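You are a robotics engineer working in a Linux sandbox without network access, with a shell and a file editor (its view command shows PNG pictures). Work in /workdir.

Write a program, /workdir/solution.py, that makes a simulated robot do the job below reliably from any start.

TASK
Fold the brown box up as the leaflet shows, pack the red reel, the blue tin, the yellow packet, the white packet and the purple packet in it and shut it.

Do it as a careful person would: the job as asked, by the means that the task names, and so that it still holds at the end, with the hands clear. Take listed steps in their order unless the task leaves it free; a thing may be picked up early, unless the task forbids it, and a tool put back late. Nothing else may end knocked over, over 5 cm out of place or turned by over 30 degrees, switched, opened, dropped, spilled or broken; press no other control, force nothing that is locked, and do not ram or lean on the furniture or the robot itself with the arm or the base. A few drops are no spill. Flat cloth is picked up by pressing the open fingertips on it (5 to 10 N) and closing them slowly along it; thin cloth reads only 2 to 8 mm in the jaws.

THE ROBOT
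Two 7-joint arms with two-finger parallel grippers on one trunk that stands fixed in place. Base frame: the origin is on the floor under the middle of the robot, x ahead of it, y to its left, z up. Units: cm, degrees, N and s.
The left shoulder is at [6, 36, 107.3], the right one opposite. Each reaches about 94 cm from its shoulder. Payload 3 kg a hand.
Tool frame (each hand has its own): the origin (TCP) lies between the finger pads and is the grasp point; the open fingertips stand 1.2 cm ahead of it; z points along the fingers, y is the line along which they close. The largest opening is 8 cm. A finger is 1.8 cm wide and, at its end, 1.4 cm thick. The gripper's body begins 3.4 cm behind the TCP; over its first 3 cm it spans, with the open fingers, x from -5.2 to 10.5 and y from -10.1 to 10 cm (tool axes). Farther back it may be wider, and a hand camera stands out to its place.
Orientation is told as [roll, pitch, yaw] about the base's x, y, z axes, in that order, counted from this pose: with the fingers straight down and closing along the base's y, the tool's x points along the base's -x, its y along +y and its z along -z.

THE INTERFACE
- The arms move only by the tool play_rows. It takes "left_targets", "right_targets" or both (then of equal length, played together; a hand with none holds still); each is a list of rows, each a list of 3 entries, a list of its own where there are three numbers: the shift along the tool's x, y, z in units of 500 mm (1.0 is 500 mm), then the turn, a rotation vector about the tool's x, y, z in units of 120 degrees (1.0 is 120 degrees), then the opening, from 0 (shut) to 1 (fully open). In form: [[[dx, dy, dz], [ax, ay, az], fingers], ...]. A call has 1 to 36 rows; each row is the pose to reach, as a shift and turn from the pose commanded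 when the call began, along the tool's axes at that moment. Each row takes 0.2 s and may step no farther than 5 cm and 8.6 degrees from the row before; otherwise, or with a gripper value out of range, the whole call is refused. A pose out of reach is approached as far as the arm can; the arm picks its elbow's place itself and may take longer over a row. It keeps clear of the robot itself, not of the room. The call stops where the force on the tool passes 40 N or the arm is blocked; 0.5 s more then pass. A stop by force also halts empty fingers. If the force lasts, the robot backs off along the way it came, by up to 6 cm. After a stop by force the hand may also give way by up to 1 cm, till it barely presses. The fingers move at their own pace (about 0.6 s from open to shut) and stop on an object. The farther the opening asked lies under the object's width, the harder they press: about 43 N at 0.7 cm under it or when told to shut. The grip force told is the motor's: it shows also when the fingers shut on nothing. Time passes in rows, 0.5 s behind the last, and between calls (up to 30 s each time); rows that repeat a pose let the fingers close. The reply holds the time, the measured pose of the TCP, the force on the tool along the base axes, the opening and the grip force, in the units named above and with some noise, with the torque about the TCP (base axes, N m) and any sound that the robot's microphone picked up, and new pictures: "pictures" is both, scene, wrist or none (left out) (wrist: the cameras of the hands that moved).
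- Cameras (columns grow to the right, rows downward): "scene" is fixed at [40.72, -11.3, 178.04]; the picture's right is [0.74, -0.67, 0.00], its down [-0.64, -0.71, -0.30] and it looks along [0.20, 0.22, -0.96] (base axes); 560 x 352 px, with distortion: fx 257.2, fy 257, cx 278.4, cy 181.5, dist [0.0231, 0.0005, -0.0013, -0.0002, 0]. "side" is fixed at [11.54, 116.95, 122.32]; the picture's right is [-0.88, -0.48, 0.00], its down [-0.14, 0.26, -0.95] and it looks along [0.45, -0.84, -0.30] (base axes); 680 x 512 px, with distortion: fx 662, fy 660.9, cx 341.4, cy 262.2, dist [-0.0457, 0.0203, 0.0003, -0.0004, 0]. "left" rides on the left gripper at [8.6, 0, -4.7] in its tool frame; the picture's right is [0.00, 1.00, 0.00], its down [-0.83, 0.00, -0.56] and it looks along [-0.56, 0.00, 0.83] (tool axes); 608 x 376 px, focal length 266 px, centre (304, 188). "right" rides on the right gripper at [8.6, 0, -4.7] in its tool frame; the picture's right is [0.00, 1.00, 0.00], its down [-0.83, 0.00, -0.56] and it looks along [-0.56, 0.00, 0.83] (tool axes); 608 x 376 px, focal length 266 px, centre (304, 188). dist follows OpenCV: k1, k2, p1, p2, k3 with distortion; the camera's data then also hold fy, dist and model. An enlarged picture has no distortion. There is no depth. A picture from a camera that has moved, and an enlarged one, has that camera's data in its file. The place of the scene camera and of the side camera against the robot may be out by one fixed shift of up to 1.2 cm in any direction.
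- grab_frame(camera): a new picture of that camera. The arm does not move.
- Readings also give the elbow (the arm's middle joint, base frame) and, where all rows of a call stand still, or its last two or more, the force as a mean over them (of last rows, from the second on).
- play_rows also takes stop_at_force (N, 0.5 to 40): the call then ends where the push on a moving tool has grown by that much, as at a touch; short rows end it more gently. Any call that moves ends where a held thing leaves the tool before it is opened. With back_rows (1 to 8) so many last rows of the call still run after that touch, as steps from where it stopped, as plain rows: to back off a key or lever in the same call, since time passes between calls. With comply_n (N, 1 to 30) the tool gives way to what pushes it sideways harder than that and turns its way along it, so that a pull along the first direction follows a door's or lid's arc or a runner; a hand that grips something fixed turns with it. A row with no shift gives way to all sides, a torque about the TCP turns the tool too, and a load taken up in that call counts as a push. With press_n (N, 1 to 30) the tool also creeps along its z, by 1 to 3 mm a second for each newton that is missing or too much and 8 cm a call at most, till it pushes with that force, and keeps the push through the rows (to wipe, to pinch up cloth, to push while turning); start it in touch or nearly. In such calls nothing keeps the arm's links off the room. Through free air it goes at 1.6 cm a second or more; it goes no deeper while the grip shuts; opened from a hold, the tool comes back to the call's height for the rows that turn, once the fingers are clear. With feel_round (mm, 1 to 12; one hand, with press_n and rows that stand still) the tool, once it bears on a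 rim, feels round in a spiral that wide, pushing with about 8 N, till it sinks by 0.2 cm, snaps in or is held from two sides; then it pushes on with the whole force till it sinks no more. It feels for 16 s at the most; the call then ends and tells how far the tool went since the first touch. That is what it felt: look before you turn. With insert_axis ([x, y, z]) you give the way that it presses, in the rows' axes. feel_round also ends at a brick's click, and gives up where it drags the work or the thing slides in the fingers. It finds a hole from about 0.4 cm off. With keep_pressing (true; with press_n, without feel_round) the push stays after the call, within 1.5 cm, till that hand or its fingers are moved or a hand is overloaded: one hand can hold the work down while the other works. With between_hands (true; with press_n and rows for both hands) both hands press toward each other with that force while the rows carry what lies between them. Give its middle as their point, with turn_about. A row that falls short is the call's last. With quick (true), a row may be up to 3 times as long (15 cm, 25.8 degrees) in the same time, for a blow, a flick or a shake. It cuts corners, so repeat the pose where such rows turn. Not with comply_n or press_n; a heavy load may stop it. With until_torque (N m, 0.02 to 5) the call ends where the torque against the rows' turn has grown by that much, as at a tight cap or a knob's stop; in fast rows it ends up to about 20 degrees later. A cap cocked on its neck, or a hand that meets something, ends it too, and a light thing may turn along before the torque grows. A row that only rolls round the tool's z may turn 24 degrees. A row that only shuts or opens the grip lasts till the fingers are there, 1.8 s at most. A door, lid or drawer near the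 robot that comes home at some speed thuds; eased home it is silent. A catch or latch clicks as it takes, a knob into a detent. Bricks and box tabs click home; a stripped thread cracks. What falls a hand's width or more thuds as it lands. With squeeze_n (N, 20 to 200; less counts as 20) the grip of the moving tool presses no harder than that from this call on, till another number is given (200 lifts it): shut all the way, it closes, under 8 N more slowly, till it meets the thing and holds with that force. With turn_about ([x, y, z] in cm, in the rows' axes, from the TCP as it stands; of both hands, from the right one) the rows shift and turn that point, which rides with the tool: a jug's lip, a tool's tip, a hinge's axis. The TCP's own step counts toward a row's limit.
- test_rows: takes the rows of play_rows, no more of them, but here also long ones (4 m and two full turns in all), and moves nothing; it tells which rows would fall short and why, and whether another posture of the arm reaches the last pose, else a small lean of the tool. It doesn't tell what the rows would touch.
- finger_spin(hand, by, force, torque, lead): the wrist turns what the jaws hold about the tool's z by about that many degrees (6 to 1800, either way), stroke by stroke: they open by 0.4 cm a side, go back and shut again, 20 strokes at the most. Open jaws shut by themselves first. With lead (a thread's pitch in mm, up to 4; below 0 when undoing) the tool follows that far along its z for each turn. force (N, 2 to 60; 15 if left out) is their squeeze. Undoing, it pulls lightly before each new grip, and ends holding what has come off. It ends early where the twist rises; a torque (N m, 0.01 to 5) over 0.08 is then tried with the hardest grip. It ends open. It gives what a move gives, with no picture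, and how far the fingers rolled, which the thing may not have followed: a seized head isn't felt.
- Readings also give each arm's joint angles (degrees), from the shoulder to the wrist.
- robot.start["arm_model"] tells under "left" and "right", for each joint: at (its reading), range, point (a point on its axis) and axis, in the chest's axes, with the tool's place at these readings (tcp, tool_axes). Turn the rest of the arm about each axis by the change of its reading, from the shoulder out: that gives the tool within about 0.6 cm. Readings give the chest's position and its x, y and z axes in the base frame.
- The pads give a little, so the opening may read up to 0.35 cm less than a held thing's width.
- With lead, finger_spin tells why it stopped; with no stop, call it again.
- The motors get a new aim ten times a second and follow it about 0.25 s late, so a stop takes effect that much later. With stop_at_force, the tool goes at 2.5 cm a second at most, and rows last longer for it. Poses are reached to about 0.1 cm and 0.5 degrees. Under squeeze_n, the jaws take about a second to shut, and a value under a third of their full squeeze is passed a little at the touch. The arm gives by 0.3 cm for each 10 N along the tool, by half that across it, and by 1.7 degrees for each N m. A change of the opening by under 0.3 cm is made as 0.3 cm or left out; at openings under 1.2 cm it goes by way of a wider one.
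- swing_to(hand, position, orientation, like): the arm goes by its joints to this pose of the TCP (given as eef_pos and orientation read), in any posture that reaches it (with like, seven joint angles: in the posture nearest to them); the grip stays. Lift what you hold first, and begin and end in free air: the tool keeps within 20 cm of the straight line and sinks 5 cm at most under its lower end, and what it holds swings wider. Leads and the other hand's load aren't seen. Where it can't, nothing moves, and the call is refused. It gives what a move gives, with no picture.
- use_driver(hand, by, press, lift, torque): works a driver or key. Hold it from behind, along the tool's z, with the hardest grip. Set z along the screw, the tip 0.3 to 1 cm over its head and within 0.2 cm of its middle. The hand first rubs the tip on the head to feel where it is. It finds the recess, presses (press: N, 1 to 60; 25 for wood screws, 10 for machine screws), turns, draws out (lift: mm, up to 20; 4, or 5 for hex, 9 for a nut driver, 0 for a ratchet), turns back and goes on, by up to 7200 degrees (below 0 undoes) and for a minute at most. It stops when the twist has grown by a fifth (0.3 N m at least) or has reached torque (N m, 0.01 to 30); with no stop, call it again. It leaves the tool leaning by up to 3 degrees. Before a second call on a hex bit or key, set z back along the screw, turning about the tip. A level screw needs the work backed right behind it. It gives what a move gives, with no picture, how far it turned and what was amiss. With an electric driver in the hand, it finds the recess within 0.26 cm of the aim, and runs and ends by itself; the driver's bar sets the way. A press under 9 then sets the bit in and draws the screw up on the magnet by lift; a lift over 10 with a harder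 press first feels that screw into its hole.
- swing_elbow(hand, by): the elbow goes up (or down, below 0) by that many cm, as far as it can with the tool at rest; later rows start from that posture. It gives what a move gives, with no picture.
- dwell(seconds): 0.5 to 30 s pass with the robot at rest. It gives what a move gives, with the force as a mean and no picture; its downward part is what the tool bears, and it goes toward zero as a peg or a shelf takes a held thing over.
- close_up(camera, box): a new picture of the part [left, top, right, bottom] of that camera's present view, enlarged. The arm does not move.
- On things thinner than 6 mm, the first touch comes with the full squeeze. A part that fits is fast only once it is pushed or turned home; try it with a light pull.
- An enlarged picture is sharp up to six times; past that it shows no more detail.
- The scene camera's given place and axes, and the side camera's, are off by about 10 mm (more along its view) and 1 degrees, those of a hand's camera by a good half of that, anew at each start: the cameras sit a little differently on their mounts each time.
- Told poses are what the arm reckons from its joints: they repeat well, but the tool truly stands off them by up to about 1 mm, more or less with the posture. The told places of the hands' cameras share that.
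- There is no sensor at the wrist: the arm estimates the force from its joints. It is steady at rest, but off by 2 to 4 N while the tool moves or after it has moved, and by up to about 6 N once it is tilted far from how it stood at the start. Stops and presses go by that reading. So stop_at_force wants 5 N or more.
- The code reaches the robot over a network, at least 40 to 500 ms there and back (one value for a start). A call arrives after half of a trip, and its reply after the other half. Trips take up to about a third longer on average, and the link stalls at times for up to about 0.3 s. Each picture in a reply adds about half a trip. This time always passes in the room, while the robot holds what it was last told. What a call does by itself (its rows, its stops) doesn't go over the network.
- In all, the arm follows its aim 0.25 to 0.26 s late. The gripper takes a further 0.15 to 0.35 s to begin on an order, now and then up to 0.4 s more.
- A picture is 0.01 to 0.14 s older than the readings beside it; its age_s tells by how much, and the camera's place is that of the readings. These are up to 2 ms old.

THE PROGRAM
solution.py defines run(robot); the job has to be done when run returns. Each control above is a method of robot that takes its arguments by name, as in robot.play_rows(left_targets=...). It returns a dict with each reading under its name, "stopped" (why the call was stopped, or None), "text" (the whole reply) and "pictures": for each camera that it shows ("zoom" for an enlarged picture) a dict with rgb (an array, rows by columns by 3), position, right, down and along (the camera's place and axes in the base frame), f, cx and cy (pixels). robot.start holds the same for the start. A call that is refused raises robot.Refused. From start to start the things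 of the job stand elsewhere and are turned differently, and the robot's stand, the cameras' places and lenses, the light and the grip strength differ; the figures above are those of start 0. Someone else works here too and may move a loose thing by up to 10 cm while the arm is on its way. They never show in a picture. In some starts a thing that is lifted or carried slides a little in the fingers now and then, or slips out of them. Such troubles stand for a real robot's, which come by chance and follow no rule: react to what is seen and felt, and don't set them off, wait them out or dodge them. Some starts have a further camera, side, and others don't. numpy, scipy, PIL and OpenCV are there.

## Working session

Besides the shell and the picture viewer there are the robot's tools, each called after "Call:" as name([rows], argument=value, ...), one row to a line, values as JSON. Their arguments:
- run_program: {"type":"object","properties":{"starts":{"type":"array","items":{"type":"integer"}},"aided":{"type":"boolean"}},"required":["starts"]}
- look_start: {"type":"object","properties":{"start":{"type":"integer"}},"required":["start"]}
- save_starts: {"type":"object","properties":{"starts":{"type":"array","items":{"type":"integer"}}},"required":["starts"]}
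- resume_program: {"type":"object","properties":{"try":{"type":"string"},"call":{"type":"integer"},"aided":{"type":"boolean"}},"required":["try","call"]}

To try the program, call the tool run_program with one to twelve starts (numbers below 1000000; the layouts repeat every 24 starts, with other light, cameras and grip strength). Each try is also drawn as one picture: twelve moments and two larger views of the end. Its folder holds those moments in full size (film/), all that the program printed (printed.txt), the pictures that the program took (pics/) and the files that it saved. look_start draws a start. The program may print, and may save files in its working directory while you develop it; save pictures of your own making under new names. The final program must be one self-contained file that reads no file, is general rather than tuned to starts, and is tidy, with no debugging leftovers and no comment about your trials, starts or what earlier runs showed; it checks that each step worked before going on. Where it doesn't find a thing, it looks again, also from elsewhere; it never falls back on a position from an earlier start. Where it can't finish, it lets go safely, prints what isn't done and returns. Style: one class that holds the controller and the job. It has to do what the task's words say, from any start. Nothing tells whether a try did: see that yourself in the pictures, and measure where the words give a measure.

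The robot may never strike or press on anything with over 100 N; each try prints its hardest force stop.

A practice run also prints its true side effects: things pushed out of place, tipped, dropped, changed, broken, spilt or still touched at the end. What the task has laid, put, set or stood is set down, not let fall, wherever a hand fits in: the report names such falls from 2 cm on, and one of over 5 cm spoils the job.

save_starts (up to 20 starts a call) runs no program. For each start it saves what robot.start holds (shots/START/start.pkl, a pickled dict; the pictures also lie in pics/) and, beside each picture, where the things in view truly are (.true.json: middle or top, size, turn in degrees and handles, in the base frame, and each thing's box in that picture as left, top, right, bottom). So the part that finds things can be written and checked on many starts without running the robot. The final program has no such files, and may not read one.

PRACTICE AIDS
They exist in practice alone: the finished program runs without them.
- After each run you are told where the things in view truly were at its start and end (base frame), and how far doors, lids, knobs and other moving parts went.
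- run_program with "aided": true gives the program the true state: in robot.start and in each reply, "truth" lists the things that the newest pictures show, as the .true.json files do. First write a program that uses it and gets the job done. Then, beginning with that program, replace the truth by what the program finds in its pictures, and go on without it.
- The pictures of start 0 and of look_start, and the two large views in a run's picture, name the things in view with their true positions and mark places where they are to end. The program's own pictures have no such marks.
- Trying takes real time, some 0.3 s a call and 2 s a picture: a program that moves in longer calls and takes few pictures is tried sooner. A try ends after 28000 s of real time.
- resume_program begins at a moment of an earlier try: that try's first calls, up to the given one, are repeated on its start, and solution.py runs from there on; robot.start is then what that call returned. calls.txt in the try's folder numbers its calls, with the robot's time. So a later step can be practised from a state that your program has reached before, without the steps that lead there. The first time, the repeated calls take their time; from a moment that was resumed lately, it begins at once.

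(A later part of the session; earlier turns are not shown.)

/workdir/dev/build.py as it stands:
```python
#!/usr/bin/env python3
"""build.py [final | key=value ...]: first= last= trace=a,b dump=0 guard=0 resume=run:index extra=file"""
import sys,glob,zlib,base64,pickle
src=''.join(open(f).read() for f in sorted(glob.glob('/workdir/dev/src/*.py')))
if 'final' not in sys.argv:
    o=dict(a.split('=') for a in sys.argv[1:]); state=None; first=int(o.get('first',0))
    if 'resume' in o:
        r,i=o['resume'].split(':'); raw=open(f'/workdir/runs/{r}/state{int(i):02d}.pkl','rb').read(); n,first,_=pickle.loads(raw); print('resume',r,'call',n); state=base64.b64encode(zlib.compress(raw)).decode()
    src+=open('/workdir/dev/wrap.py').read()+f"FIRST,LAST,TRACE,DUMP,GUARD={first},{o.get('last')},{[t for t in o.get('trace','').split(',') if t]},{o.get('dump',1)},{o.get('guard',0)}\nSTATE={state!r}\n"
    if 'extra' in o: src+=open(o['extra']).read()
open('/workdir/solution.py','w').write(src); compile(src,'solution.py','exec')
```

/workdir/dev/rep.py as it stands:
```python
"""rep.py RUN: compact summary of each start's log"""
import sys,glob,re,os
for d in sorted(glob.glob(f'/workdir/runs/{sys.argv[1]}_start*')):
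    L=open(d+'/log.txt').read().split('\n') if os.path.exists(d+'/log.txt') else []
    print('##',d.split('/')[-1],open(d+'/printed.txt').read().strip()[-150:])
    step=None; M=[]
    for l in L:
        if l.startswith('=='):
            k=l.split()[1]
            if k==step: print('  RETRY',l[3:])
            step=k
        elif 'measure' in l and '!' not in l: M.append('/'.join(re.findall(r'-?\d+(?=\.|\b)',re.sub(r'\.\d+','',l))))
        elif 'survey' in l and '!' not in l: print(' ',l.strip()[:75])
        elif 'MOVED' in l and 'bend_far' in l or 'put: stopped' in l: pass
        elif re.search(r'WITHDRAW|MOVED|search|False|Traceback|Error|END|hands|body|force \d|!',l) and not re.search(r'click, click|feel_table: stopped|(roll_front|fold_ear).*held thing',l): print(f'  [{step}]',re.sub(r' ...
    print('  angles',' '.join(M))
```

Call:
run_program(starts=[100,101,102,103,104,105,106,107,108,109], aided=true)

```text
start 100: the program ran to its end; ended at 1517 s after 539 calls; force stops 3, the hardest at 42 N; side effects: none; picture: runs/080_start100/film.png
truly, at the start (base frame, cm): brown box middle [64.2, 3.2, 74.1], turned 161.0 degrees; red reel middle [55.6, 26.4, 74.9], turned 90.0 degrees; brown box inside top [64.2, 3.0, 74.3], turned 161.0 degrees; blue tin middle [66.7, 38.0, 74.9], turned -33.0 degrees; yellow packet middle [91.9, 35.4, 74.9], turned -98.0 degrees; white packet middle [78.7, -37.1, 74.8], turned -37.0 degrees; purple packet middle [69.5, -40.9, 74.9], turned 125.0 degrees; brown box right front ear middle [55.8, 18.0, 74.1], turned to -0.0 degrees (shut 90.0, open 0.0); brown box right side middle [52.1, 7.4, 74.1], turned to 0.0 degrees (shut 90.0, open 0.0); brown box inner wall middle [69.9, 19.5, 74.1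], turned to -0.0 degrees (shut 90.0, open 0.0); brown box wall top middle [68.9, 16.7, 74.1], turned to -0.0 degrees (shut 90.0, open 0.0); brown box front wall middle [68.0, 13.9, 74.1], turned to -0.0 degrees (shut 90.0, open 0.0); brown box lid flap middle [53.6, -27.5, 74.1], turned to 0.0 degrees (shut 90.0, open 0.0); brown box lid middle [57.0, -17.7, 74.1], turned to 0.0 degrees (shut 90.0, open 0.0); brown box right lid wing middle [45.7, -14.2, 74.1], turned to 0.0 degrees (shut 90.0, open 0.0); brown box left lid wing middle [68.0, -21.9, 74.1], turned to 0.0 degrees (shut 90.0, open 0.0)
truly, at the end (base frame, cm): brown box middle [58.1, 2.5, 74.1], turned -179.0 degrees; red reel middle [62.5, -1.9, 75.2], turned 51.0 degrees; brown box inside top [58.1, 2.3, 74.3], turned -179.0 degrees; blue tin middle [54.0, -2.0, 75.2], turned -72.0 degrees; yellow packet middle [52.9, 5.1, 75.2], turned -89.0 degrees; white packet middle [58.0, 4.3, 75.1], turned 92.0 degrees; purple packet middle [63.5, 5.6, 75.2], turned 92.0 degrees; brown box wall top middle [58.0, 10.9, 79.5], turned to 89.9 degrees (shut 90.0, open 0.0); brown box lid flap middle [58.0, 10.0, 77.3], turned to 87.6 degrees (shut 90.0, open 0.0); brown box front wall middle [57.9, 11.2, 76.8], turned to 89.5 degrees (shut 90.0, open 0.0); brown box inner wall middle [58.0, 10.5, 76.8], turned to 89.3 degrees (shut 90.0, open 0.0); brown box left front ear middle [65.2, 11.0, 76.8], turned to 89.6 degrees (shut 90.0, open 0.0); brown box right front ear middle [50.8, 10.7, 76.8], turned to 89.6 degrees (shut 90.0, open 0.0); brown box lid middle [58.1, 1.8, 79.5], turned to 92.1 degrees (shut 90.0, open 0.0); brown box left lid wing middle [67.6, 2.3, 77.4], turned to 97.3 degrees (shut 90.0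, open 0.0); brown box left side middle [68.3, 2.7, 76.8], turned to 90.2 degrees (shut 90.0, open 0.0)
truly, parts that move: brown box right front ear turns from 90 (shut) to 0 (open) degrees: -0 at the start, -26.4 to 145 on the way, 89.6 at the end; brown box right side turns from 90 (shut) to 0 (open) degrees: 0 at the start, 0 to 145.7 on the way, 90.6 at the end; brown box inner wall turns from 90 (shut) to 0 (open) degrees: -0 at the start, -0 to 106 on the way, 89.3 at the end; brown box wall top turns from 90 (shut) to 0 (open) degrees: -0 at the start, -0 to 98.3 on the way, 89.9 at the end; brown box front wall turns from 90 (shut) to 0 (open) degrees: -0 at the start, -1.9 to 90.7 on the way, 89.5 at the end; brown box lid flap turns from 90 (shut) to 0 (open) degrees: 0 at the start, 0 to 135.7 on the way, 87.6 at the end; brown box lid turns from 90 (shut) to 0 (open) degrees: 0 at the start, -3 to 92.1 on the way, 92.1 at the end; brown box right lid wing turns from 90 (shut) to 0 (open) degrees: 0 at the start, 0 to 159.6 on the way, 94.4 at the end
The box is folded, packed and shut.

start 101: the program ran to its end; ended at 1104 s after 454 calls; force stops 1, the hardest at 40 N; side effects: none; picture: runs/080_start101/film.png
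truly, at the start (base frame, cm): brown box middle [62.3, -7.5, 74.1], turned -164.0 degrees; red reel middle [76.2, 18.7, 74.9], turned -156.0 degrees; brown box inside top [62.4, -7.7, 74.3], turned -164.0 degrees; blue tin middle [85.2, 23.3, 74.9], turned -127.0 degrees; yellow packet middle [54.5, 33.5, 74.9], turned 17.0 degrees; white packet middle [73.6, -56.6, 74.8], turned -136.0 degrees; purple packet middle [61.2, -57.3, 74.9], turned -104.0 degrees; brown box inner wall middle [57.6, 9.1, 74.1], turned to -0.0 degrees (shut 90.0, open 0.0); brown box wall top middle [58.4, 6.3, 74.1], turned to -0.0 degrees (shut 90.0, open 0.0); brown box front wall middle [59.2, 3.4, 74.1], turned to -0.0 degrees (shut 90.0, open 0.0); brown box right front ear middle [46.9, -0.2, 74.1], turned to -0.0 degrees (shut 90.0, open 0.0); brown box left front ear middle [71.6, 6.8, 74.1], turned to -0.0 degrees (shut 90.0, open 0.0); brown box right lid wing middle [57.1, -32.3, 74.1], turned to 0.0 degrees (shut 90.0, open 0.0); brown box right back ear middle [53.0, -21.8, 74.1], turned to 0.0 degrees (shut 90.0, open 0.0); brown box lid middle [68.3, -28.8, 74.1], turned to 0.0 degrees (shut 90.0, open 0.0); brown box right side middle [50.0, -11.0, 74.1], turned to 0.0 degrees (shut 90.0, open 0.0)
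truly, at the end (base frame, cm): brown box middle [57.7, 2.6, 74.1], turned -180.0 degrees; red reel middle [62.0, -1.7, 75.2], turned 179.0 degrees; brown box inside top [57.7, 2.5, 74.3], turned -180.0 degrees; blue tin middle [53.5, -1.7, 75.2], turned -167.0 degrees; yellow packet middle [52.6, 5.4, 75.2], turned -90.0 degrees; white packet middle [57.7, 4.4, 75.1], turned -90.0 degrees; purple packet middle [63.1, 5.4, 75.2], turned -89.0 degrees; brown box wall top middle [57.7, 11.0, 79.5], turned to 89.8 degrees (shut 90.0, open 0.0); brown box lid flap middle [57.7, 10.2, 77.3], turned to 87.8 degrees (shut 90.0, open 0.0); brown box front wall middle [57.7, 11.3, 76.8], turned to 89.5 degrees (shut 90.0, open 0.0); brown box inner wall middle [57.7, 10.6, 76.8], turned to 89.4 degrees (shut 90.0, open 0.0); brown box left front ear middle [64.9, 11.0, 76.8], turned to 89.6 degrees (shut 90.0, open 0.0); brown box right front ear middle [50.5, 11.0, 76.8], turned to 89.6 degrees (shut 90.0, open 0.0); brown box lid middle [57.7, 1.9, 79.5], turned to 91.9 degrees (shut 90.0, open 0.0); brown box left lid wing middle [67.3, 2.3, 77.5], turned to 95.2 degrees (shut 90.0, open 0.0); brown box left side middle [67.9, 2.7, 76.8], turned to 90.4 degrees (shut 90.0, open 0.0)
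truly, parts that move: brown box inner wall turns from 90 (shut) to 0 (open) degrees: -0 at the start, -0 to 109.4 on the way, 89.4 at the end; brown box wall top turns from 90 (shut) to 0 (open) degrees: -0 at the start, -0 to 98.3 on the way, 89.8 at the end; brown box front wall turns from 90 (shut) to 0 (open) degrees: -0 at the start, -0 to 90.5 on the way, 89.5 at the end; brown box right front ear turns from 90 (shut) to 0 (open) degrees: -0 at the start, -24.5 to 143.6 on the way, 89.6 at the end; brown box left front ear turns from 90 (shut) to 0 (open) degrees: -0 at the start, -26 to 143.3 on the way, 89.6 at the end; brown box right lid wing turns from 90 (shut) to 0 (open) degrees: 0 at the start, 0 to 160.1 on the way, 94 at the end; brown box right back ear turns from 90 (shut) to 0 (open) degrees: 0 at the start, -24.4 to 162.2 on the way, 90.7 at the end; brown box lid turns from 90 (shut) to 0 (open) degrees: 0 at the start, -1.8 to 91.9 on the way, 91.9 at the end
The box is folded, packed and shut.

start 102: the program ran to its end; ended at 1216 s after 456 calls; force stops 0; side effects: none; picture: runs/080_start102/film.png
truly, at the start (base frame, cm): brown box middle [68.2, 1.3, 74.1], turned -164.0 degrees; red reel middle [60.1, 30.5, 74.9], turned -17.0 degrees; brown box inside top [68.2, 1.1, 74.3], turned -164.0 degrees; blue tin middle [69.3, 33.6, 74.9], turned -117.0 degrees; yellow packet middle [85.4, 23.1, 74.9], turned -50.0 degrees; white packet middle [81.8, -36.7, 74.8], turned 180.0 degrees; purple packet middle [74.4, -44.0, 74.9], turned -171.0 degrees; brown box right back ear middle [58.9, -13.0, 74.1], turned to 0.0 degrees (shut 90.0, open 0.0); brown box right lid wing middle [62.9, -23.5, 74.1], turned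 to 0.0 degrees (shut 90.0, open 0.0); brown box right side middle [55.8, -2.2, 74.1], turned to 0.0 degrees (shut 90.0, open 0.0); brown box back wall middle [71.2, -9.6, 74.1], turned to -0.0 degrees (shut 90.0, open 0.0); brown box lid middle [74.1, -20.0, 74.1], turned to 0.0 degrees (shut 90.0, open 0.0); brown box inner wall middle [63.5, 17.9, 74.1], turned to -0.0 degrees (shut 90.0, open 0.0); brown box wall top middle [64.3, 15.1, 74.1], turned to -0.0 degrees (shut 90.0, open 0.0); brown box front wall middle [65.1, 12.2, 74.1], turned to -0.0 degrees (shut 90.0, open 0.0); brown box lid flap middle [76.9, -30.0, 74.1], turned to 0.0 degrees (shut 90.0, open 0.0)
truly, at the end (base frame, cm): brown box middle [58.1, 2.7, 74.1], turned 180.0 degrees; red reel middle [62.5, -1.6, 75.2], turned -88.0 degrees; brown box inside top [58.1, 2.5, 74.3], turned 180.0 degrees; blue tin middle [54.1, -1.7, 75.2], turned -157.0 degrees; yellow packet middle [53.1, 5.4, 75.2], turned -90.0 degrees; white packet middle [58.0, 4.4, 75.1], turned -91.0 degrees; purple packet middle [63.3, 5.6, 75.2], turned 90.0 degrees; brown box wall top middle [58.1, 11.0, 79.5], turned to 90.0 degrees (shut 90.0, open 0.0); brown box lid flap middle [58.1, 10.2, 77.4], turned to 88.0 degrees (shut 90.0, open 0.0); brown box front wall middle [58.2, 11.4, 76.8], turned to 89.5 degrees (shut 90.0, open 0.0); brown box inner wall middle [58.1, 10.6, 76.8], turned to 89.3 degrees (shut 90.0, open 0.0); brown box left front ear middle [65.4, 11.0, 76.8], turned to 89.6 degrees (shut 90.0, open 0.0); brown box right front ear middle [50.9, 11.1, 76.8], turned to 89.6 degrees (shut 90.0, open 0.0); brown box lid middle [58.1, 2.0, 79.5], turned to 91.7 degrees (shut 90.0, open 0.0); brown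 box left lid wing middle [67.5, 2.3, 77.5], turned to 97.2 degrees (shut 90.0, open 0.0); brown box left side middle [68.2, 2.6, 76.8], turned to 90.0 degrees (shut 90.0, open 0.0)
truly, parts that move: brown box right back ear turns from 90 (shut) to 0 (open) degrees: 0 at the start, -25.5 to 163.3 on the way, 91.2 at the end; brown box right lid wing turns from 90 (shut) to 0 (open) degrees: 0 at the start, 0 to 161.4 on the way, 95.1 at the end; brown box right side turns from 90 (shut) to 0 (open) degrees: 0 at the start, 0 to 145.4 on the way, 90.3 at the end; brown box back wall turns from 90 (shut) to 0 (open) degrees: -0 at the start, -0 to 90.8 on the way, 87.9 at the end; brown box lid turns from 90 (shut) to 0 (open) degrees: 0 at the start, -1.8 to 91.7 on the way, 91.7 at the end; brown box inner wall turns from 90 (shut) to 0 (open) degrees: -0 at the start, -0 to 109.4 on the way, 89.3 at the end; brown box wall top turns from 90 (shut) to 0 (open) degrees: -0 at the start, -0 to 97.7 on the way, 90 at the end; brown box front wall turns from 90 (shut) to 0 (open) degrees: -0 at the start, -0 to 90.6 on the way, 89.5 at the end
The box is folded, packed and shut.

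start 103: the program ran to its end; ended at 1242 s after 478 calls; force stops 0; side effects: none; picture: runs/080_start103/film.png
truly, at the start (base frame, cm): brown box middle [68.6, -15.7, 74.1], turned 7.0 degrees; red reel middle [52.6, 21.6, 74.9], turned 175.0 degrees; brown box inside top [68.6, -15.5, 74.3], turned 7.0 degrees; blue tin middle [67.1, 29.2, 74.9], turned 21.0 degrees; yellow packet middle [54.1, 30.0, 74.9], turned -96.0 degrees; white packet middle [69.0, -42.6, 74.8], turned 116.0 degrees; purple packet middle [76.4, -52.7, 74.9], turned 46.0 degrees; brown box lid flap middle [64.6, 16.6, 74.1], turned to 0.0 degrees (shut 90.0, open 0.0); brown box left front ear middle [57.3, -28.4, 74.1], turned to -0.0 degrees (shut 90.0, open 0.0); brown box lid middle [65.9, 6.3, 74.1], turned to 0.0 degrees (shut 90.0, open 0.0); brown box left lid wing middle [54.2, 5.2, 74.1], turned to 0.0 degrees (shut 90.0, open 0.0); brown box left side middle [55.9, -17.2, 74.1], turned to 0.0 degrees (shut 90.0, open 0.0); brown box right lid wing middle [77.5, 8.1, 74.1], turned to 0.0 degrees (shut 90.0, open 0.0); brown box front wall middle [70.0, -26.9, 74.1], turned to -0.0 degrees (shut 90.0, open 0.0); brown box wall top middle [70.4, -29.9, 74.1], turned to -0.0 degrees (shut 90.0, open 0.0); brown box back wall middle [67.2, -4.4, 74.1], turned to -0.0 degrees (shut 90.0, open 0.0)
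truly, at the end (base frame, cm): brown box middle [58.3, 2.8, 74.1], turned 180.0 degrees; red reel middle [62.6, -1.6, 75.2], turned 135.0 degrees; brown box inside top [58.3, 2.7, 74.3], turned 180.0 degrees; blue tin middle [54.1, -1.5, 75.2], turned -19.0 degrees; yellow packet middle [53.3, 5.8, 75.2], turned -90.0 degrees; white packet middle [58.4, 4.6, 75.1], turned -89.0 degrees; purple packet middle [63.7, 5.7, 75.2], turned 90.0 degrees; brown box wall top middle [58.3, 11.2, 79.5], turned to 89.5 degrees (shut 90.0, open 0.0); brown box lid flap middle [58.3, 10.4, 77.5], turned to 88.2 degrees (shut 90.0, open 0.0); brown box front wall middle [58.3, 11.5, 76.8], turned to 89.5 degrees (shut 90.0, open 0.0); brown box inner wall middle [58.3, 10.8, 76.9], turned to 89.7 degrees (shut 90.0, open 0.0); brown box left front ear middle [65.5, 11.2, 76.8], turned to 89.6 degrees (shut 90.0, open 0.0); brown box right front ear middle [51.2, 11.2, 76.8], turned to 89.6 degrees (shut 90.0, open 0.0); brown box lid middle [58.3, 2.1, 79.6], turned to 91.4 degrees (shut 90.0, open 0.0); brown box left lid wing middle [67.8, 2.5, 77.6], turned to 95.6 degrees (shut 90.0, open 0.0); brown box left side middle [68.5, 2.8, 76.8], turned to 90.2 degrees (shut 90.0, open 0.0)
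truly, parts that move: brown box lid flap turns from 90 (shut) to 0 (open) degrees: 0 at the start, 0 to 133.3 on the way, 88.2 at the end; brown box left front ear turns from 90 (shut) to 0 (open) degrees: -0 at the start, -26 to 146.4 on the way, 89.6 at the end; brown box lid turns from 90 (shut) to 0 (open) degrees: 0 at the start, -1.7 to 91.7 on the way, 91.4 at the end; brown box left lid wing turns from 90 (shut) to 0 (open) degrees: 0 at the start, 0 to 162 on the way, 95.6 at the end; brown box left side turns from 90 (shut) to 0 (open) degrees: 0 at the start, 0 to 145.6 on the way, 90.2 at the end; brown box right lid wing turns from 90 (shut) to 0 (open) degrees: 0 at the start, 0 to 157.4 on the way, 92.6 at the end; brown box front wall turns from 90 (shut) to 0 (open) degrees: -0 at the start, -0.6 to 90.5 on the way, 89.5 at the end; brown box wall top turns from 90 (shut) to 0 (open) degrees: -0 at the start, -0 to 98.5 on the way, 89.5 at the end
The box is folded, packed and shut.

start 104: the program ran to its end; ended at 1182 s after 474 calls; force stops 0; side effects: none; picture: runs/080_start104/film.png
truly, at the start (base frame, cm): brown box middle [61.9, 3.7, 74.1], turned -153.0 degrees; red reel middle [60.6, 33.4, 74.9], turned -113.0 degrees; brown box inside top [62.0, 3.5, 74.3], turned -153.0 degrees; blue tin middle [72.0, 31.1, 74.9], turned 172.0 degrees; yellow packet middle [79.8, 27.7, 74.9], turned 117.0 degrees; white packet middle [53.6, -22.0, 74.8], turned -155.0 degrees; purple packet middle [59.4, -37.6, 74.9], turned -49.0 degrees; brown box inner wall middle [54.1, 19.1, 74.1], turned to -0.0 degrees (shut 90.0, open 0.0); brown box wall top middle [55.4, 16.5, 74.1], turned to -0.0 degrees (shut 90.0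, open 0.0); brown box front wall middle [56.8, 13.8, 74.1], turned to -0.0 degrees (shut 90.0, open 0.0); brown box left front ear middle [68.3, 19.5, 74.1], turned to -0.0 degrees (shut 90.0, open 0.0); brown box right back ear middle [55.5, -12.1, 74.1], turned to 0.0 degrees (shut 90.0, open 0.0); brown box right lid wing middle [61.5, -21.7, 74.1], turned to 0.0 degrees (shut 90.0, open 0.0); brown box right front ear middle [45.4, 8.0, 74.1], turned to -0.0 degrees (shut 90.0, open 0.0); brown box left side middle [73.3, 9.4, 74.1], turned to 0.0 degrees (shut 90.0, open 0.0); brown box right side middle [50.4, -2.1, 74.1], turned to 0.0 degrees (shut 90.0, open 0.0)
truly, at the end (base frame, cm): brown box middle [57.9, 2.9, 74.1], turned -179.0 degrees; red reel middle [62.2, -1.4, 75.2], turned -153.0 degrees; brown box inside top [57.9, 2.7, 74.3], turned -179.0 degrees; blue tin middle [53.6, -1.4, 75.2], turned 111.0 degrees; yellow packet middle [52.8, 5.8, 75.2], turned 91.0 degrees; white packet middle [57.9, 4.7, 75.1], turned -90.0 degrees; purple packet middle [63.1, 5.9, 75.2], turned -89.0 degrees; brown box wall top middle [57.8, 11.2, 79.5], turned to 89.3 degrees (shut 90.0, open 0.0); brown box lid flap middle [57.8, 10.4, 77.3], turned to 87.7 degrees (shut 90.0, open 0.0); brown box front wall middle [57.8, 11.6, 76.8], turned to 89.5 degrees (shut 90.0, open 0.0); brown box inner wall middle [57.8, 10.9, 76.9], turned to 89.9 degrees (shut 90.0, open 0.0); brown box left front ear middle [65.0, 11.3, 76.8], turned to 89.6 degrees (shut 90.0, open 0.0); brown box right front ear middle [50.6, 11.1, 76.8], turned to 89.6 degrees (shut 90.0, open 0.0); brown box lid middle [57.9, 2.2, 79.5], turned to 92.0 degrees (shut 90.0, open 0.0); brown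 box left lid wing middle [67.4, 2.7, 77.4], turned to 95.3 degrees (shut 90.0, open 0.0); brown box left side middle [68.0, 3.0, 76.8], turned to 90.3 degrees (shut 90.0, open 0.0)
truly, parts that move: brown box inner wall turns from 90 (shut) to 0 (open) degrees: -0 at the start, -0 to 109.6 on the way, 89.9 at the end; brown box wall top turns from 90 (shut) to 0 (open) degrees: -0 at the start, -0 to 98.5 on the way, 89.3 at the end; brown box front wall turns from 90 (shut) to 0 (open) degrees: -0 at the start, -0 to 90.5 on the way, 89.5 at the end; brown box left front ear turns from 90 (shut) to 0 (open) degrees: -0 at the start, -25.4 to 139.2 on the way, 89.6 at the end; brown box right back ear turns from 90 (shut) to 0 (open) degrees: 0 at the start, -24.4 to 161.9 on the way, 90.1 at the end; brown box right lid wing turns from 90 (shut) to 0 (open) degrees: 0 at the start, 0 to 159.5 on the way, 94 at the end; brown box right front ear turns from 90 (shut) to 0 (open) degrees: -0 at the start, -24.4 to 143.8 on the way, 89.6 at the end; brown box left side turns from 90 (shut) to 0 (open) degrees: 0 at the start, 0 to 145.4 on the way, 90.3 at the end
The box is folded, packed and shut.

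start 105: the program ran to its end; ended at 1429 s after 546 calls; force stops 0; side effects: none; picture: runs/080_start105/film.png
truly, at the start (base frame, cm): brown box middle [66.5, 3.1, 74.1], turned 153.0 degrees; red reel middle [76.9, 34.7, 74.9], turned -82.0 degrees; brown box inside top [66.4, 2.9, 74.3], turned 153.0 degrees; blue tin middle [93.0, 42.9, 74.9], turned 72.0 degrees; yellow packet middle [64.1, 34.8, 74.9], turned -116.0 degrees; white packet middle [90.7, -40.4, 74.8], turned -73.0 degrees; purple packet middle [64.8, -38.3, 74.9], turned -97.0 degrees; brown box lid middle [56.5, -16.7, 74.1], turned to -0.0 degrees (shut 90.0, open 0.0); brown box lid flap middle [51.8, -25.9, 74.1], turned to 0.0 degrees (shut 90.0, open 0.0); brown box right lid wing middle [45.8, -11.6, 74.1], turned to 0.0 degrees (shut 90.0, open 0.0); brown box back wall middle [61.3, -7.0, 74.1], turned to -0.0 degrees (shut 90.0, open 0.0); brown box left lid wing middle [66.8, -22.3, 74.1], turned to 0.0 degrees (shut 90.0, open 0.0); brown box right front ear middle [60.2, 18.9, 74.1], turned to -0.0 degrees (shut 90.0, open 0.0); brown box right back ear middle [50.0, -1.2, 74.1], turned to 0.0 degrees (shut 90.0, open 0.0); brown box left back ear middle [72.8, -12.8, 74.1], turned to 0.0 degrees (shut 90.0, open 0.0); brown box right side middle [55.0, 8.9, 74.1], turned to 0.0 degrees (shut 90.0, open 0.0)
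truly, at the end (base frame, cm): brown box middle [63.1, 2.7, 74.1], turned -180.0 degrees; red reel middle [67.3, -1.7, 75.2], turned -122.0 degrees; brown box inside top [63.1, 2.5, 74.3], turned -180.0 degrees; blue tin middle [58.9, -1.8, 75.2], turned 31.0 degrees; yellow packet middle [58.0, 5.4, 75.2], turned -89.0 degrees; white packet middle [63.0, 4.4, 75.1], turned -90.0 degrees; purple packet middle [68.5, 5.6, 75.2], turned -89.0 degrees; brown box wall top middle [63.1, 11.0, 79.5], turned to 89.8 degrees (shut 90.0, open 0.0); brown box lid flap middle [63.1, 10.2, 77.3], turned to 87.7 degrees (shut 90.0, open 0.0); brown box front wall middle [63.1, 11.4, 76.8], turned to 89.5 degrees (shut 90.0, open 0.0); brown box inner wall middle [63.1, 10.6, 76.8], turned to 89.4 degrees (shut 90.0, open 0.0); brown box left front ear middle [70.3, 11.0, 76.8], turned to 89.6 degrees (shut 90.0, open 0.0); brown box right front ear middle [55.9, 11.0, 76.8], turned to 89.6 degrees (shut 90.0, open 0.0); brown box lid middle [63.1, 2.0, 79.5], turned to 92.0 degrees (shut 90.0, open 0.0); brown box left lid wing middle [72.6, 2.3, 77.5], turned to 96.0 degrees (shut 90.0, open 0.0); brown box left side middle [73.2, 2.7, 76.8], turned to 90.1 degrees (shut 90.0, open 0.0)
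truly, parts that move: brown box lid turns from 90 (shut) to 0 (open) degrees: -0 at the start, -1.9 to 92 on the way, 92 at the end; brown box lid flap turns from 90 (shut) to 0 (open) degrees: 0 at the start, 0 to 134.4 on the way, 87.7 at the end; brown box right lid wing turns from 90 (shut) to 0 (open) degrees: 0 at the start, 0 to 159.5 on the way, 94.2 at the end; brown box back wall turns from 90 (shut) to 0 (open) degrees: -0 at the start, -0 to 90.7 on the way, 87.7 at the end; brown box left lid wing turns from 90 (shut) to 0 (open) degrees: 0 at the start, 0 to 162.3 on the way, 96 at the end; brown box right front ear turns from 90 (shut) to 0 (open) degrees: -0 at the start, -24.8 to 146.3 on the way, 89.6 at the end; brown box right back ear turns from 90 (shut) to 0 (open) degrees: 0 at the start, -24.8 to 163.4 on the way, 89.5 at the end; brown box left back ear turns from 90 (shut) to 0 (open) degrees: 0 at the start, -23 to 161.2 on the way, 92.3 at the end
The box is folded, packed and shut.

start 106: the program ran to its end; ended at 1285 s after 462 calls; force stops 1, the hardest at 40 N; side effects: none; picture: runs/080_start106/film.png
truly, at the start (base frame, cm): brown box middle [62.7, 7.9, 74.1], turned 167.0 degrees; red reel middle [82.7, 36.8, 74.9], turned -134.0 degrees; brown box inside top [62.6, 7.8, 74.3], turned 167.0 degrees; blue tin middle [65.1, 38.9, 74.9], turned 79.0 degrees; yellow packet middle [60.3, 51.4, 74.9], turned 111.0 degrees; white packet middle [59.3, -43.6, 74.8], turned -60.0 degrees; purple packet middle [80.1, -14.3, 74.9], turned -37.0 degrees; brown box left lid wing middle [68.9, -16.6, 74.1], turned to 0.0 degrees (shut 90.0, open 0.0); brown box lid middle [57.6, -13.6, 74.1], turned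 to 0.0 degrees (shut 90.0, open 0.0); brown box left back ear middle [72.5, -6.0, 74.1], turned to 0.0 degrees (shut 90.0, open 0.0); brown box back wall middle [60.1, -3.1, 74.1], turned to -0.0 degrees (shut 90.0, open 0.0); brown box lid flap middle [55.2, -23.7, 74.1], turned to 0.0 degrees (shut 90.0, open 0.0); brown box right lid wing middle [46.0, -11.2, 74.1], turned to 0.0 degrees (shut 90.0, open 0.0); brown box left side middle [75.1, 5.0, 74.1], turned to 0.0 degrees (shut 90.0, open 0.0); brown box right front ear middle [52.8, 21.8, 74.1], turned to -0.0 degrees (shut 90.0, open 0.0); brown box right back ear middle [47.6, -0.1, 74.1], turned to 0.0 degrees (shut 90.0, open 0.0)
truly, at the end (base frame, cm): brown box middle [57.8, 3.6, 74.1], turned -180.0 degrees; red reel middle [62.0, -0.9, 75.2], turned -174.0 degrees; brown box inside top [57.8, 3.5, 74.3], turned -180.0 degrees; blue tin middle [53.6, -0.9, 75.2], turned 39.0 degrees; yellow packet middle [52.7, 6.3, 75.2], turned 92.0 degrees; white packet middle [57.7, 5.3, 75.1], turned 91.0 degrees; purple packet middle [63.0, 6.7, 75.2], turned -88.0 degrees; brown box wall top middle [57.8, 12.0, 79.4], turned to 90.9 degrees (shut 90.0, open 0.0); brown box lid flap middle [57.8, 11.2, 77.3], turned to 87.7 degrees (shut 90.0, open 0.0); brown box front wall middle [57.8, 12.3, 76.8], turned to 89.5 degrees (shut 90.0, open 0.0); brown box inner wall middle [57.8, 11.6, 76.8], turned to 88.3 degrees (shut 90.0, open 0.0); brown box left front ear middle [65.0, 12.0, 76.8], turned to 89.6 degrees (shut 90.0, open 0.0); brown box right front ear middle [50.6, 11.9, 76.8], turned to 89.6 degrees (shut 90.0, open 0.0); brown box lid middle [57.8, 2.9, 79.5], turned to 92.0 degrees (shut 90.0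, open 0.0); brown box left lid wing middle [67.3, 3.3, 77.5], turned to 96.8 degrees (shut 90.0, open 0.0); brown box left side middle [67.9, 3.7, 76.8], turned to 90.1 degrees (shut 90.0, open 0.0)
truly, parts that move: brown box left lid wing turns from 90 (shut) to 0 (open) degrees: 0 at the start, 0 to 163.6 on the way, 96.8 at the end; brown box lid turns from 90 (shut) to 0 (open) degrees: 0 at the start, -1.7 to 92 on the way, 92 at the end; brown box left back ear turns from 90 (shut) to 0 (open) degrees: 0 at the start, -26.6 to 160.1 on the way, 92.8 at the end; brown box back wall turns from 90 (shut) to 0 (open) degrees: -0 at the start, -0 to 90.9 on the way, 87.5 at the end; brown box lid flap turns from 90 (shut) to 0 (open) degrees: 0 at the start, 0 to 134.8 on the way, 87.7 at the end; brown box right lid wing turns from 90 (shut) to 0 (open) degrees: 0 at the start, 0 to 158.9 on the way, 93.9 at the end; brown box left side turns from 90 (shut) to 0 (open) degrees: 0 at the start, 0 to 145.8 on the way, 90.1 at the end; brown box right front ear turns from 90 (shut) to 0 (open) degrees: -0 at the start, -25.2 to 146.4 on the way, 89.6 at the end
The box is folded, packed and shut.

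start 107: the program ran to its end; ended at 1216 s after 444 calls; force stops 0; side effects: none; picture: runs/080_start107/film.png
truly, at the start (base frame, cm): brown box middle [64.5, 11.7, 74.1], turned 176.0 degrees; red reel middle [70.8, 39.1, 74.9], turned 61.0 degrees; brown box inside top [64.5, 11.5, 74.3], turned 176.0 degrees; blue tin middle [50.8, 50.3, 74.9], turned -101.0 degrees; yellow packet middle [84.8, 42.5, 74.9], turned 101.0 degrees; white packet middle [73.2, -29.2, 74.8], turned -129.0 degrees; purple packet middle [55.2, -41.6, 74.9], turned 6.0 degrees; brown box right front ear middle [52.5, 23.7, 74.1], turned to -0.0 degrees (shut 90.0, open 0.0); brown box lid middle [63.2, -10.4, 74.1], turned to 0.0 degrees (shut 90.0, open 0.0); brown box lid flap middle [62.5, -20.7, 74.1], turned to 0.0 degrees (shut 90.0, open 0.0); brown box right lid wing middle [51.4, -10.0, 74.1], turned to 0.0 degrees (shut 90.0, open 0.0); brown box inner wall middle [65.6, 28.9, 74.1], turned to -0.0 degrees (shut 90.0, open 0.0); brown box wall top middle [65.4, 26.0, 74.1], turned to -0.0 degrees (shut 90.0, open 0.0); brown box front wall middle [65.2, 23.0, 74.1], turned to -0.0 degrees (shut 90.0, open 0.0); brown box left lid wing middle [74.9, -11.4, 74.1], turned to 0.0 degrees (shut 90.0, open 0.0); brown box back wall middle [63.8, 0.4, 74.1], turned to -0.0 degrees (shut 90.0, open 0.0)
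truly, at the end (base frame, cm): brown box middle [58.0, 2.9, 74.1], turned -178.0 degrees; red reel middle [62.4, -1.4, 75.2], turned 8.0 degrees; brown box inside top [58.0, 2.7, 74.3], turned -178.0 degrees; blue tin middle [54.0, -1.6, 75.2], turned -139.0 degrees; yellow packet middle [52.8, 5.6, 75.2], turned 92.0 degrees; white packet middle [57.8, 4.7, 75.1], turned 92.0 degrees; purple packet middle [63.2, 6.2, 75.2], turned 93.0 degrees; brown box wall top middle [57.7, 11.3, 79.5], turned to 90.0 degrees (shut 90.0, open 0.0); brown box lid flap middle [57.8, 10.4, 77.4], turned to 87.8 degrees (shut 90.0, open 0.0); brown box front wall middle [57.7, 11.6, 76.8], turned to 89.5 degrees (shut 90.0, open 0.0); brown box inner wall middle [57.7, 10.9, 76.8], turned to 89.3 degrees (shut 90.0, open 0.0); brown box left front ear middle [64.9, 11.5, 76.8], turned to 89.6 degrees (shut 90.0, open 0.0); brown box right front ear middle [50.5, 11.0, 76.8], turned to 89.6 degrees (shut 90.0, open 0.0); brown box lid middle [58.0, 2.2, 79.5], turned to 91.8 degrees (shut 90.0, open 0.0); brown box left lid wing middle [67.4, 2.9, 77.5], turned to 98.5 degrees (shut 90.0, open 0.0); brown box left side middle [68.1, 3.2, 76.8], turned to 90.4 degrees (shut 90.0, open 0.0)
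truly, parts that move: brown box right front ear turns from 90 (shut) to 0 (open) degrees: -0 at the start, -25.4 to 143.8 on the way, 89.6 at the end; brown box lid turns from 90 (shut) to 0 (open) degrees: 0 at the start, -1.7 to 91.9 on the way, 91.8 at the end; brown box lid flap turns from 90 (shut) to 0 (open) degrees: 0 at the start, 0 to 137.8 on the way, 87.8 at the end; brown box right lid wing turns from 90 (shut) to 0 (open) degrees: 0 at the start, 0 to 160.7 on the way, 94.7 at the end; brown box inner wall turns from 90 (shut) to 0 (open) degrees: -0 at the start, -0 to 108.9 on the way, 89.3 at the end; brown box wall top turns from 90 (shut) to 0 (open) degrees: -0 at the start, -0 to 98.4 on the way, 90 at the end; brown box front wall turns from 90 (shut) to 0 (open) degrees: -0 at the start, -0.7 to 90.5 on the way, 89.5 at the end; brown box left lid wing turns from 90 (shut) to 0 (open) degrees: 0 at the start, 0 to 166.4 on the way, 98.5 at the end
The box is folded, packed and shut.

start 108: the program ran to its end; ended at 1063 s after 434 calls; force stops 1, the hardest at 40 N; side effects: none; picture: runs/080_start108/film.png
truly, at the start (base frame, cm): brown box middle [64.2, 13.2, 74.1], turned -165.0 degrees; red reel middle [84.5, 26.2, 74.9], turned 49.0 degrees; brown box inside top [64.3, 13.0, 74.3], turned -165.0 degrees; blue tin middle [78.5, 42.3, 74.9], turned 65.0 degrees; yellow packet middle [63.8, 41.1, 74.9], turned 60.0 degrees; white packet middle [75.9, -33.2, 74.8], turned 137.0 degrees; purple packet middle [67.2, -46.8, 74.9], turned -180.0 degrees; brown box right lid wing middle [58.6, -11.5, 74.1], turned to 0.0 degrees (shut 90.0, open 0.0); brown box lid flap middle [72.5, -18.2, 74.1], turned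 to 0.0 degrees (shut 90.0, open 0.0); brown box inner wall middle [59.8, 29.9, 74.1], turned to -0.0 degrees (shut 90.0, open 0.0); brown box wall top middle [60.5, 27.0, 74.1], turned to -0.0 degrees (shut 90.0, open 0.0); brown box lid middle [69.9, -8.2, 74.1], turned to 0.0 degrees (shut 90.0, open 0.0); brown box front wall middle [61.3, 24.2, 74.1], turned to -0.0 degrees (shut 90.0, open 0.0); brown box right front ear middle [49.0, 20.8, 74.1], turned to -0.0 degrees (shut 90.0, open 0.0); brown box left front ear middle [73.7, 27.4, 74.1], turned to -0.0 degrees (shut 90.0, open 0.0); brown box right back ear middle [54.7, -1.0, 74.1], turned to 0.0 degrees (shut 90.0, open 0.0)
truly, at the end (base frame, cm): brown box middle [58.1, 2.4, 74.1], turned -180.0 degrees; red reel middle [62.2, -1.9, 75.2], turned 9.0 degrees; brown box inside top [58.1, 2.2, 74.3], turned -180.0 degrees; blue tin middle [53.7, -1.8, 75.2], turned 24.0 degrees; yellow packet middle [52.9, 5.3, 75.2], turned 87.0 degrees; white packet middle [58.2, 4.1, 75.1], turned -90.0 degrees; purple packet middle [63.4, 5.0, 75.2], turned -91.0 degrees; brown box wall top middle [58.1, 10.7, 79.5], turned to 88.5 degrees (shut 90.0, open 0.0); brown box lid flap middle [58.1, 9.9, 77.4], turned to 88.0 degrees (shut 90.0, open 0.0); brown box front wall middle [58.1, 11.1, 76.8], turned to 89.5 degrees (shut 90.0, open 0.0); brown box inner wall middle [58.1, 10.3, 76.9], turned to 90.8 degrees (shut 90.0, open 0.0); brown box left front ear middle [65.3, 10.7, 76.8], turned to 89.6 degrees (shut 90.0, open 0.0); brown box right front ear middle [50.9, 10.7, 76.8], turned to 89.6 degrees (shut 90.0, open 0.0); brown box lid middle [58.1, 1.7, 79.6], turned to 91.6 degrees (shut 90.0, open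 0.0); brown box left lid wing middle [67.5, 2.0, 77.5], turned to 96.7 degrees (shut 90.0, open 0.0); brown box left side middle [68.2, 2.4, 76.8], turned to 90.3 degrees (shut 90.0, open 0.0)
truly, parts that move: brown box right lid wing turns from 90 (shut) to 0 (open) degrees: 0 at the start, 0 to 159.9 on the way, 93.9 at the end; brown box lid flap turns from 90 (shut) to 0 (open) degrees: 0 at the start, 0 to 135.8 on the way, 88 at the end; brown box inner wall turns from 90 (shut) to 0 (open) degrees: -0 at the start, -0 to 119.3 on the way, 90.8 at the end; brown box wall top turns from 90 (shut) to 0 (open) degrees: -0 at the start, -0 to 89.8 on the way, 88.5 at the end; brown box lid turns from 90 (shut) to 0 (open) degrees: 0 at the start, -2.5 to 91.7 on the way, 91.6 at the end; brown box front wall turns from 90 (shut) to 0 (open) degrees: -0 at the start, -0 to 90.7 on the way, 89.5 at the end; brown box right front ear turns from 90 (shut) to 0 (open) degrees: -0 at the start, -18.7 to 143.6 on the way, 89.6 at the end; brown box left front ear turns from 90 (shut) to 0 (open) degrees: -0 at the start, -25.9 to 144.4 on the way, 89.6 at the end
The box is folded, packed and shut.

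start 109: the program ran to its end; ended at 1193 s after 466 calls; force stops 0; side effects: none; picture: runs/080_start109/film.png
truly, at the start (base frame, cm): brown box middle [67.5, -7.8, 74.1], turned 161.0 degrees; red reel middle [56.0, 31.1, 74.9], turned -145.0 degrees; brown box inside top [67.4, -7.9, 74.3], turned 161.0 degrees; blue tin middle [65.7, 26.3, 74.9], turned -126.0 degrees; yellow packet middle [82.6, 18.7, 74.9], turned -12.0 degrees; white packet middle [70.5, -48.4, 74.8], turned -119.0 degrees; purple packet middle [93.1, -41.9, 74.9], turned 47.0 degrees; brown box lid middle [60.4, -28.7, 74.1], turned to 0.0 degrees (shut 90.0, open 0.0); brown box lid flap middle [57.0, -38.5, 74.1], turned to 0.0 degrees (shut 90.0, open 0.0); brown box left lid wing middle [71.4, -32.8, 74.1], turned to 0.0 degrees (shut 90.0, open 0.0); brown box back wall middle [63.8, -18.5, 74.1], turned to -0.0 degrees (shut 90.0, open 0.0); brown box right lid wing middle [49.1, -25.3, 74.1], turned to 0.0 degrees (shut 90.0, open 0.0); brown box left back ear middle [76.0, -22.5, 74.1], turned to 0.0 degrees (shut 90.0, open 0.0); brown box right back ear middle [51.7, -14.3, 74.1], turned to 0.0 degrees (shut 90.0, open 0.0); brown box right front ear middle [59.0, 7.0, 74.1], turned to -0.0 degrees (shut 90.0, open 0.0); brown box left side middle [79.6, -11.9, 74.1], turned to 0.0 degrees (shut 90.0, open 0.0)
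truly, at the end (base frame, cm): brown box middle [58.1, 3.1, 74.1], turned -180.0 degrees; red reel middle [62.4, -1.5, 75.2], turned 174.0 degrees; brown box inside top [58.1, 2.9, 74.3], turned -180.0 degrees; blue tin middle [53.9, -1.4, 75.2], turned -166.0 degrees; yellow packet middle [53.0, 5.6, 75.2], turned -89.0 degrees; white packet middle [58.2, 4.9, 75.1], turned 90.0 degrees; purple packet middle [63.4, 5.9, 75.2], turned 90.0 degrees; brown box wall top middle [58.1, 11.4, 79.5], turned to 89.4 degrees (shut 90.0, open 0.0); brown box lid flap middle [58.1, 10.6, 77.4], turned to 88.0 degrees (shut 90.0, open 0.0); brown box front wall middle [58.1, 11.8, 76.8], turned to 89.5 degrees (shut 90.0, open 0.0); brown box inner wall middle [58.1, 11.1, 76.9], turned to 89.8 degrees (shut 90.0, open 0.0); brown box left front ear middle [65.3, 11.4, 76.8], turned to 89.6 degrees (shut 90.0, open 0.0); brown box right front ear middle [50.9, 11.4, 76.8], turned to 89.6 degrees (shut 90.0, open 0.0); brown box lid middle [58.1, 2.4, 79.6], turned to 91.6 degrees (shut 90.0, open 0.0); brown box left lid wing middle [67.6, 2.8, 77.5], turned to 96.3 degrees (shut 90.0, open 0.0); brown box left side middle [68.2, 3.1, 76.8], turned to 90.1 degrees (shut 90.0, open 0.0)
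truly, parts that move: brown box lid turns from 90 (shut) to 0 (open) degrees: 0 at the start, -1.7 to 91.7 on the way, 91.6 at the end; brown box lid flap turns from 90 (shut) to 0 (open) degrees: 0 at the start, 0 to 134.2 on the way, 88 at the end; brown box left lid wing turns from 90 (shut) to 0 (open) degrees: 0 at the start, 0 to 163.2 on the way, 96.3 at the end; brown box back wall turns from 90 (shut) to 0 (open) degrees: -0 at the start, -0 to 90.6 on the way, 87.8 at the end; brown box right lid wing turns from 90 (shut) to 0 (open) degrees: 0 at the start, 0 to 157.8 on the way, 92.8 at the end; brown box left back ear turns from 90 (shut) to 0 (open) degrees: 0 at the start, -25.7 to 160.9 on the way, 92.6 at the end; brown box right back ear turns from 90 (shut) to 0 (open) degrees: 0 at the start, -24.4 to 164.8 on the way, 90.1 at the end; brown box right front ear turns from 90 (shut) to 0 (open) degrees: -0 at the start, -24.4 to 143.6 on the way, 89.6 at the end
The box is folded, packed and shut.
```

```bash
cd /workdir && python3 dev/build.py final && cp solution.py dev/good080.py; python3 dev/rep.py 080 | grep -v "survey\|angles\|END" | cut -c1-165 | head -70; grep -l "leant" runs/080_*/log.txt
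```

```text
## 080_start100 The box is folded, packed and shut.
  [3] #100 ! fold_side/crease: stopped in row 7 (right hand): passed its limit at 40 N
  [3] #103 WITHDRAW a hand was stopped ['f', 'fold', 'fold_side', 'crease', 'go', 'move']
  [3] #105 ! withdraw/withdraw/lift: left hand out of reach: row 5 (row 5: the arm would meet the other arm; short by 1.5 cm and 0.0 degrees)
  RETRY 3 fold the near side (call 109, t 314)
  [5] #157 MOVED brown box [50.5, 1.9, 74.1] -> [53.8, -0.9, 74.4] in fold_ear
  [5] #157 ! fold_ear: stopped in row 12 (left hand): passed its limit at 42 N
  [5] #160 WITHDRAW a hand was stopped ['attempt', 'f', 'fold', 'fold_ear', 'go', 'move']
  RETRY 5 fold the near front ear (call 166, t 463)
  [9] #274 force 35 in fold_wing/crease/bend_far
  [9] #275 ! fold_wing/crease/bend_far: stopped in row 14 (right hand): passed its limit at 40 N
  [9] #278 WITHDRAW a hand was stopped ['fold', 'fold_wing', 'crease', 'bend_far', 'go', 'move']
  RETRY 9 fold the far wing (call 284, t 794)
  [9] #291 force 36 in fold_wing/crease/bend_far
  [9] #292 force 37 in fold_wing/crease/bend_far
  [9] #293 force 36 in fold_wing/crease/bend_far
  [9] #294 force 36 in fold_wing/crease/bend_far/wait
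  [9] #295 force 35 in fold_wing/crease/bend_far
  [17] #462 MOVED white packet [78.7, -37.1, 74.8] -> [75.9, -32.9, 74.8] in pack/bring/pick
  [17] #463 ! pack/bring/pick: stopped in row 7 (right hand): changed by as much as was asked
  [17] #463 WITHDRAW something is in the way of the white packet ['pack', 'bring', 'pick']
  [17] #474 look_inside white packet False [ 50.79   1.63 180.54] [75.8, -32.9, 74.8] -37.0 0 score 0.19 [0. 0.]
  [17] search white packet
## 080_start101 The box is folded, packed and shut.
  [8] #187 ! roll_front/latch_front: stopped in row 2 (left hand): passed its limit at 40 N
## 080_start102 The box is folded, packed and shut.
  [2] #58 force 35 in fold_side/crease/bend_far
  [8] #193 force 35 in roll_front/latch_front
  [9] #211 force 36 in fold_wing/crease/bend_far
  [9] #212 force 36 in fold_wing/crease/bend_far
  [9] #213 force 35 in fold_wing/crease/bend_far/wait
  [9] #214 force 34 in fold_wing/crease/bend_far
  [16] #358 WITHDRAW the thing slipped out of the fingers ['pack', 'bring', 'put', 'go', 'move']
  [16] #369 look_inside purple packet False [ 50.78   1.92 179.7 ] [72.3, -37.2, 74.9] 0.0 0 score 0.17 [0. 0.]
  [16] search purple packet
## 080_start103 The box is folded, packed and shut.
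## 080_start104 The box is folded, packed and shut.
  [8] #212 force 35 in roll_front/latch_front
  [14] #336 WITHDRAW the thing slipped out of the fingers ['pack', 'bring', 'put', 'go', 'move']
  [14] #347 look_inside blue tin False [ 50.63   1.96 180.18] [63.5, 25.7, 74.9] 151.0 0 score 0.18 [0. 0.]
  [14] search blue tin
## 080_start105 The box is folded, packed and shut.
  [15] #369 WITHDRAW the thing slipped out of the fingers ['pack', 'bring', 'put', 'go', 'move']
  [15] #380 look_inside yellow packet False [ 55.66   1.98 180.22] [64.1, 29.3, 74.9] -102.0 0 score 0.15 [0. 0.]
  [15] search yellow packet
  [17] #436 WITHDRAW the thing slipped out of the fingers ['pack', 'bring', 'put', 'go', 'move']
  [17] #447 look_inside white packet False [ 55.72   1.99 180.24] [79.2, -41.1, 74.8] 90.0 0 score 0.19 [0. 0.]
  [17] search white packet
  [17] #457 MOVED white packet [79.2, -41.1, 74.8] -> [83.1, -32.6, 74.8] in pack/bring/pick
  [17] #460 WITHDRAW the white packet isn't in the fingers ['pack', 'bring', 'pick', 'check_grip']
  [17] #471 look_inside white packet False [ 55.74   2.01 180.27] [83.1, -32.6, 74.8] 91.0 0 score 0.19 [0. 0.]
  [17] search white packet
## 080_start106 The box is folded, packed and shut.
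  [7] #158 ! fold_ear: stopped in row 4 (left hand): passed its limit at 40 N
  [7] #161 WITHDRAW a hand was stopped ['attempt', 'f', 'fold', 'fold_ear', 'go', 'move']
  RETRY 7 fold the near back ear (call 167, t 449)
  [9] #242 force 34 in fold_wing/crease/bend_far
## 080_start107 The box is folded, packed and shut.
  [2] #57 force 34 in fold_side/crease/bend_far
  [2] #58 force 35 in fold_side/crease/bend_far
  [2] #59 force 36 in fold_side/crease/bend_far
  [2] #60 force 36 in fold_side/crease/bend_far/wait
  [2] #61 force 35 in fold_side/crease/bend_far
  [9] #222 force 39 in fold_wing/crease/bend_far
  [9] #223 force 39 in fold_wing/crease/bend_far
  [9] #224 force 38 in fold_wing/crease/bend_far
  [9] #225 force 38 in fold_wing/crease/bend_far/wait
  [9] #226 force 37 in fold_wing/crease/bend_far
  [10] #258 force 36 in fold_wing/crease
## 080_start108 The box is folded, packed and shut.
```

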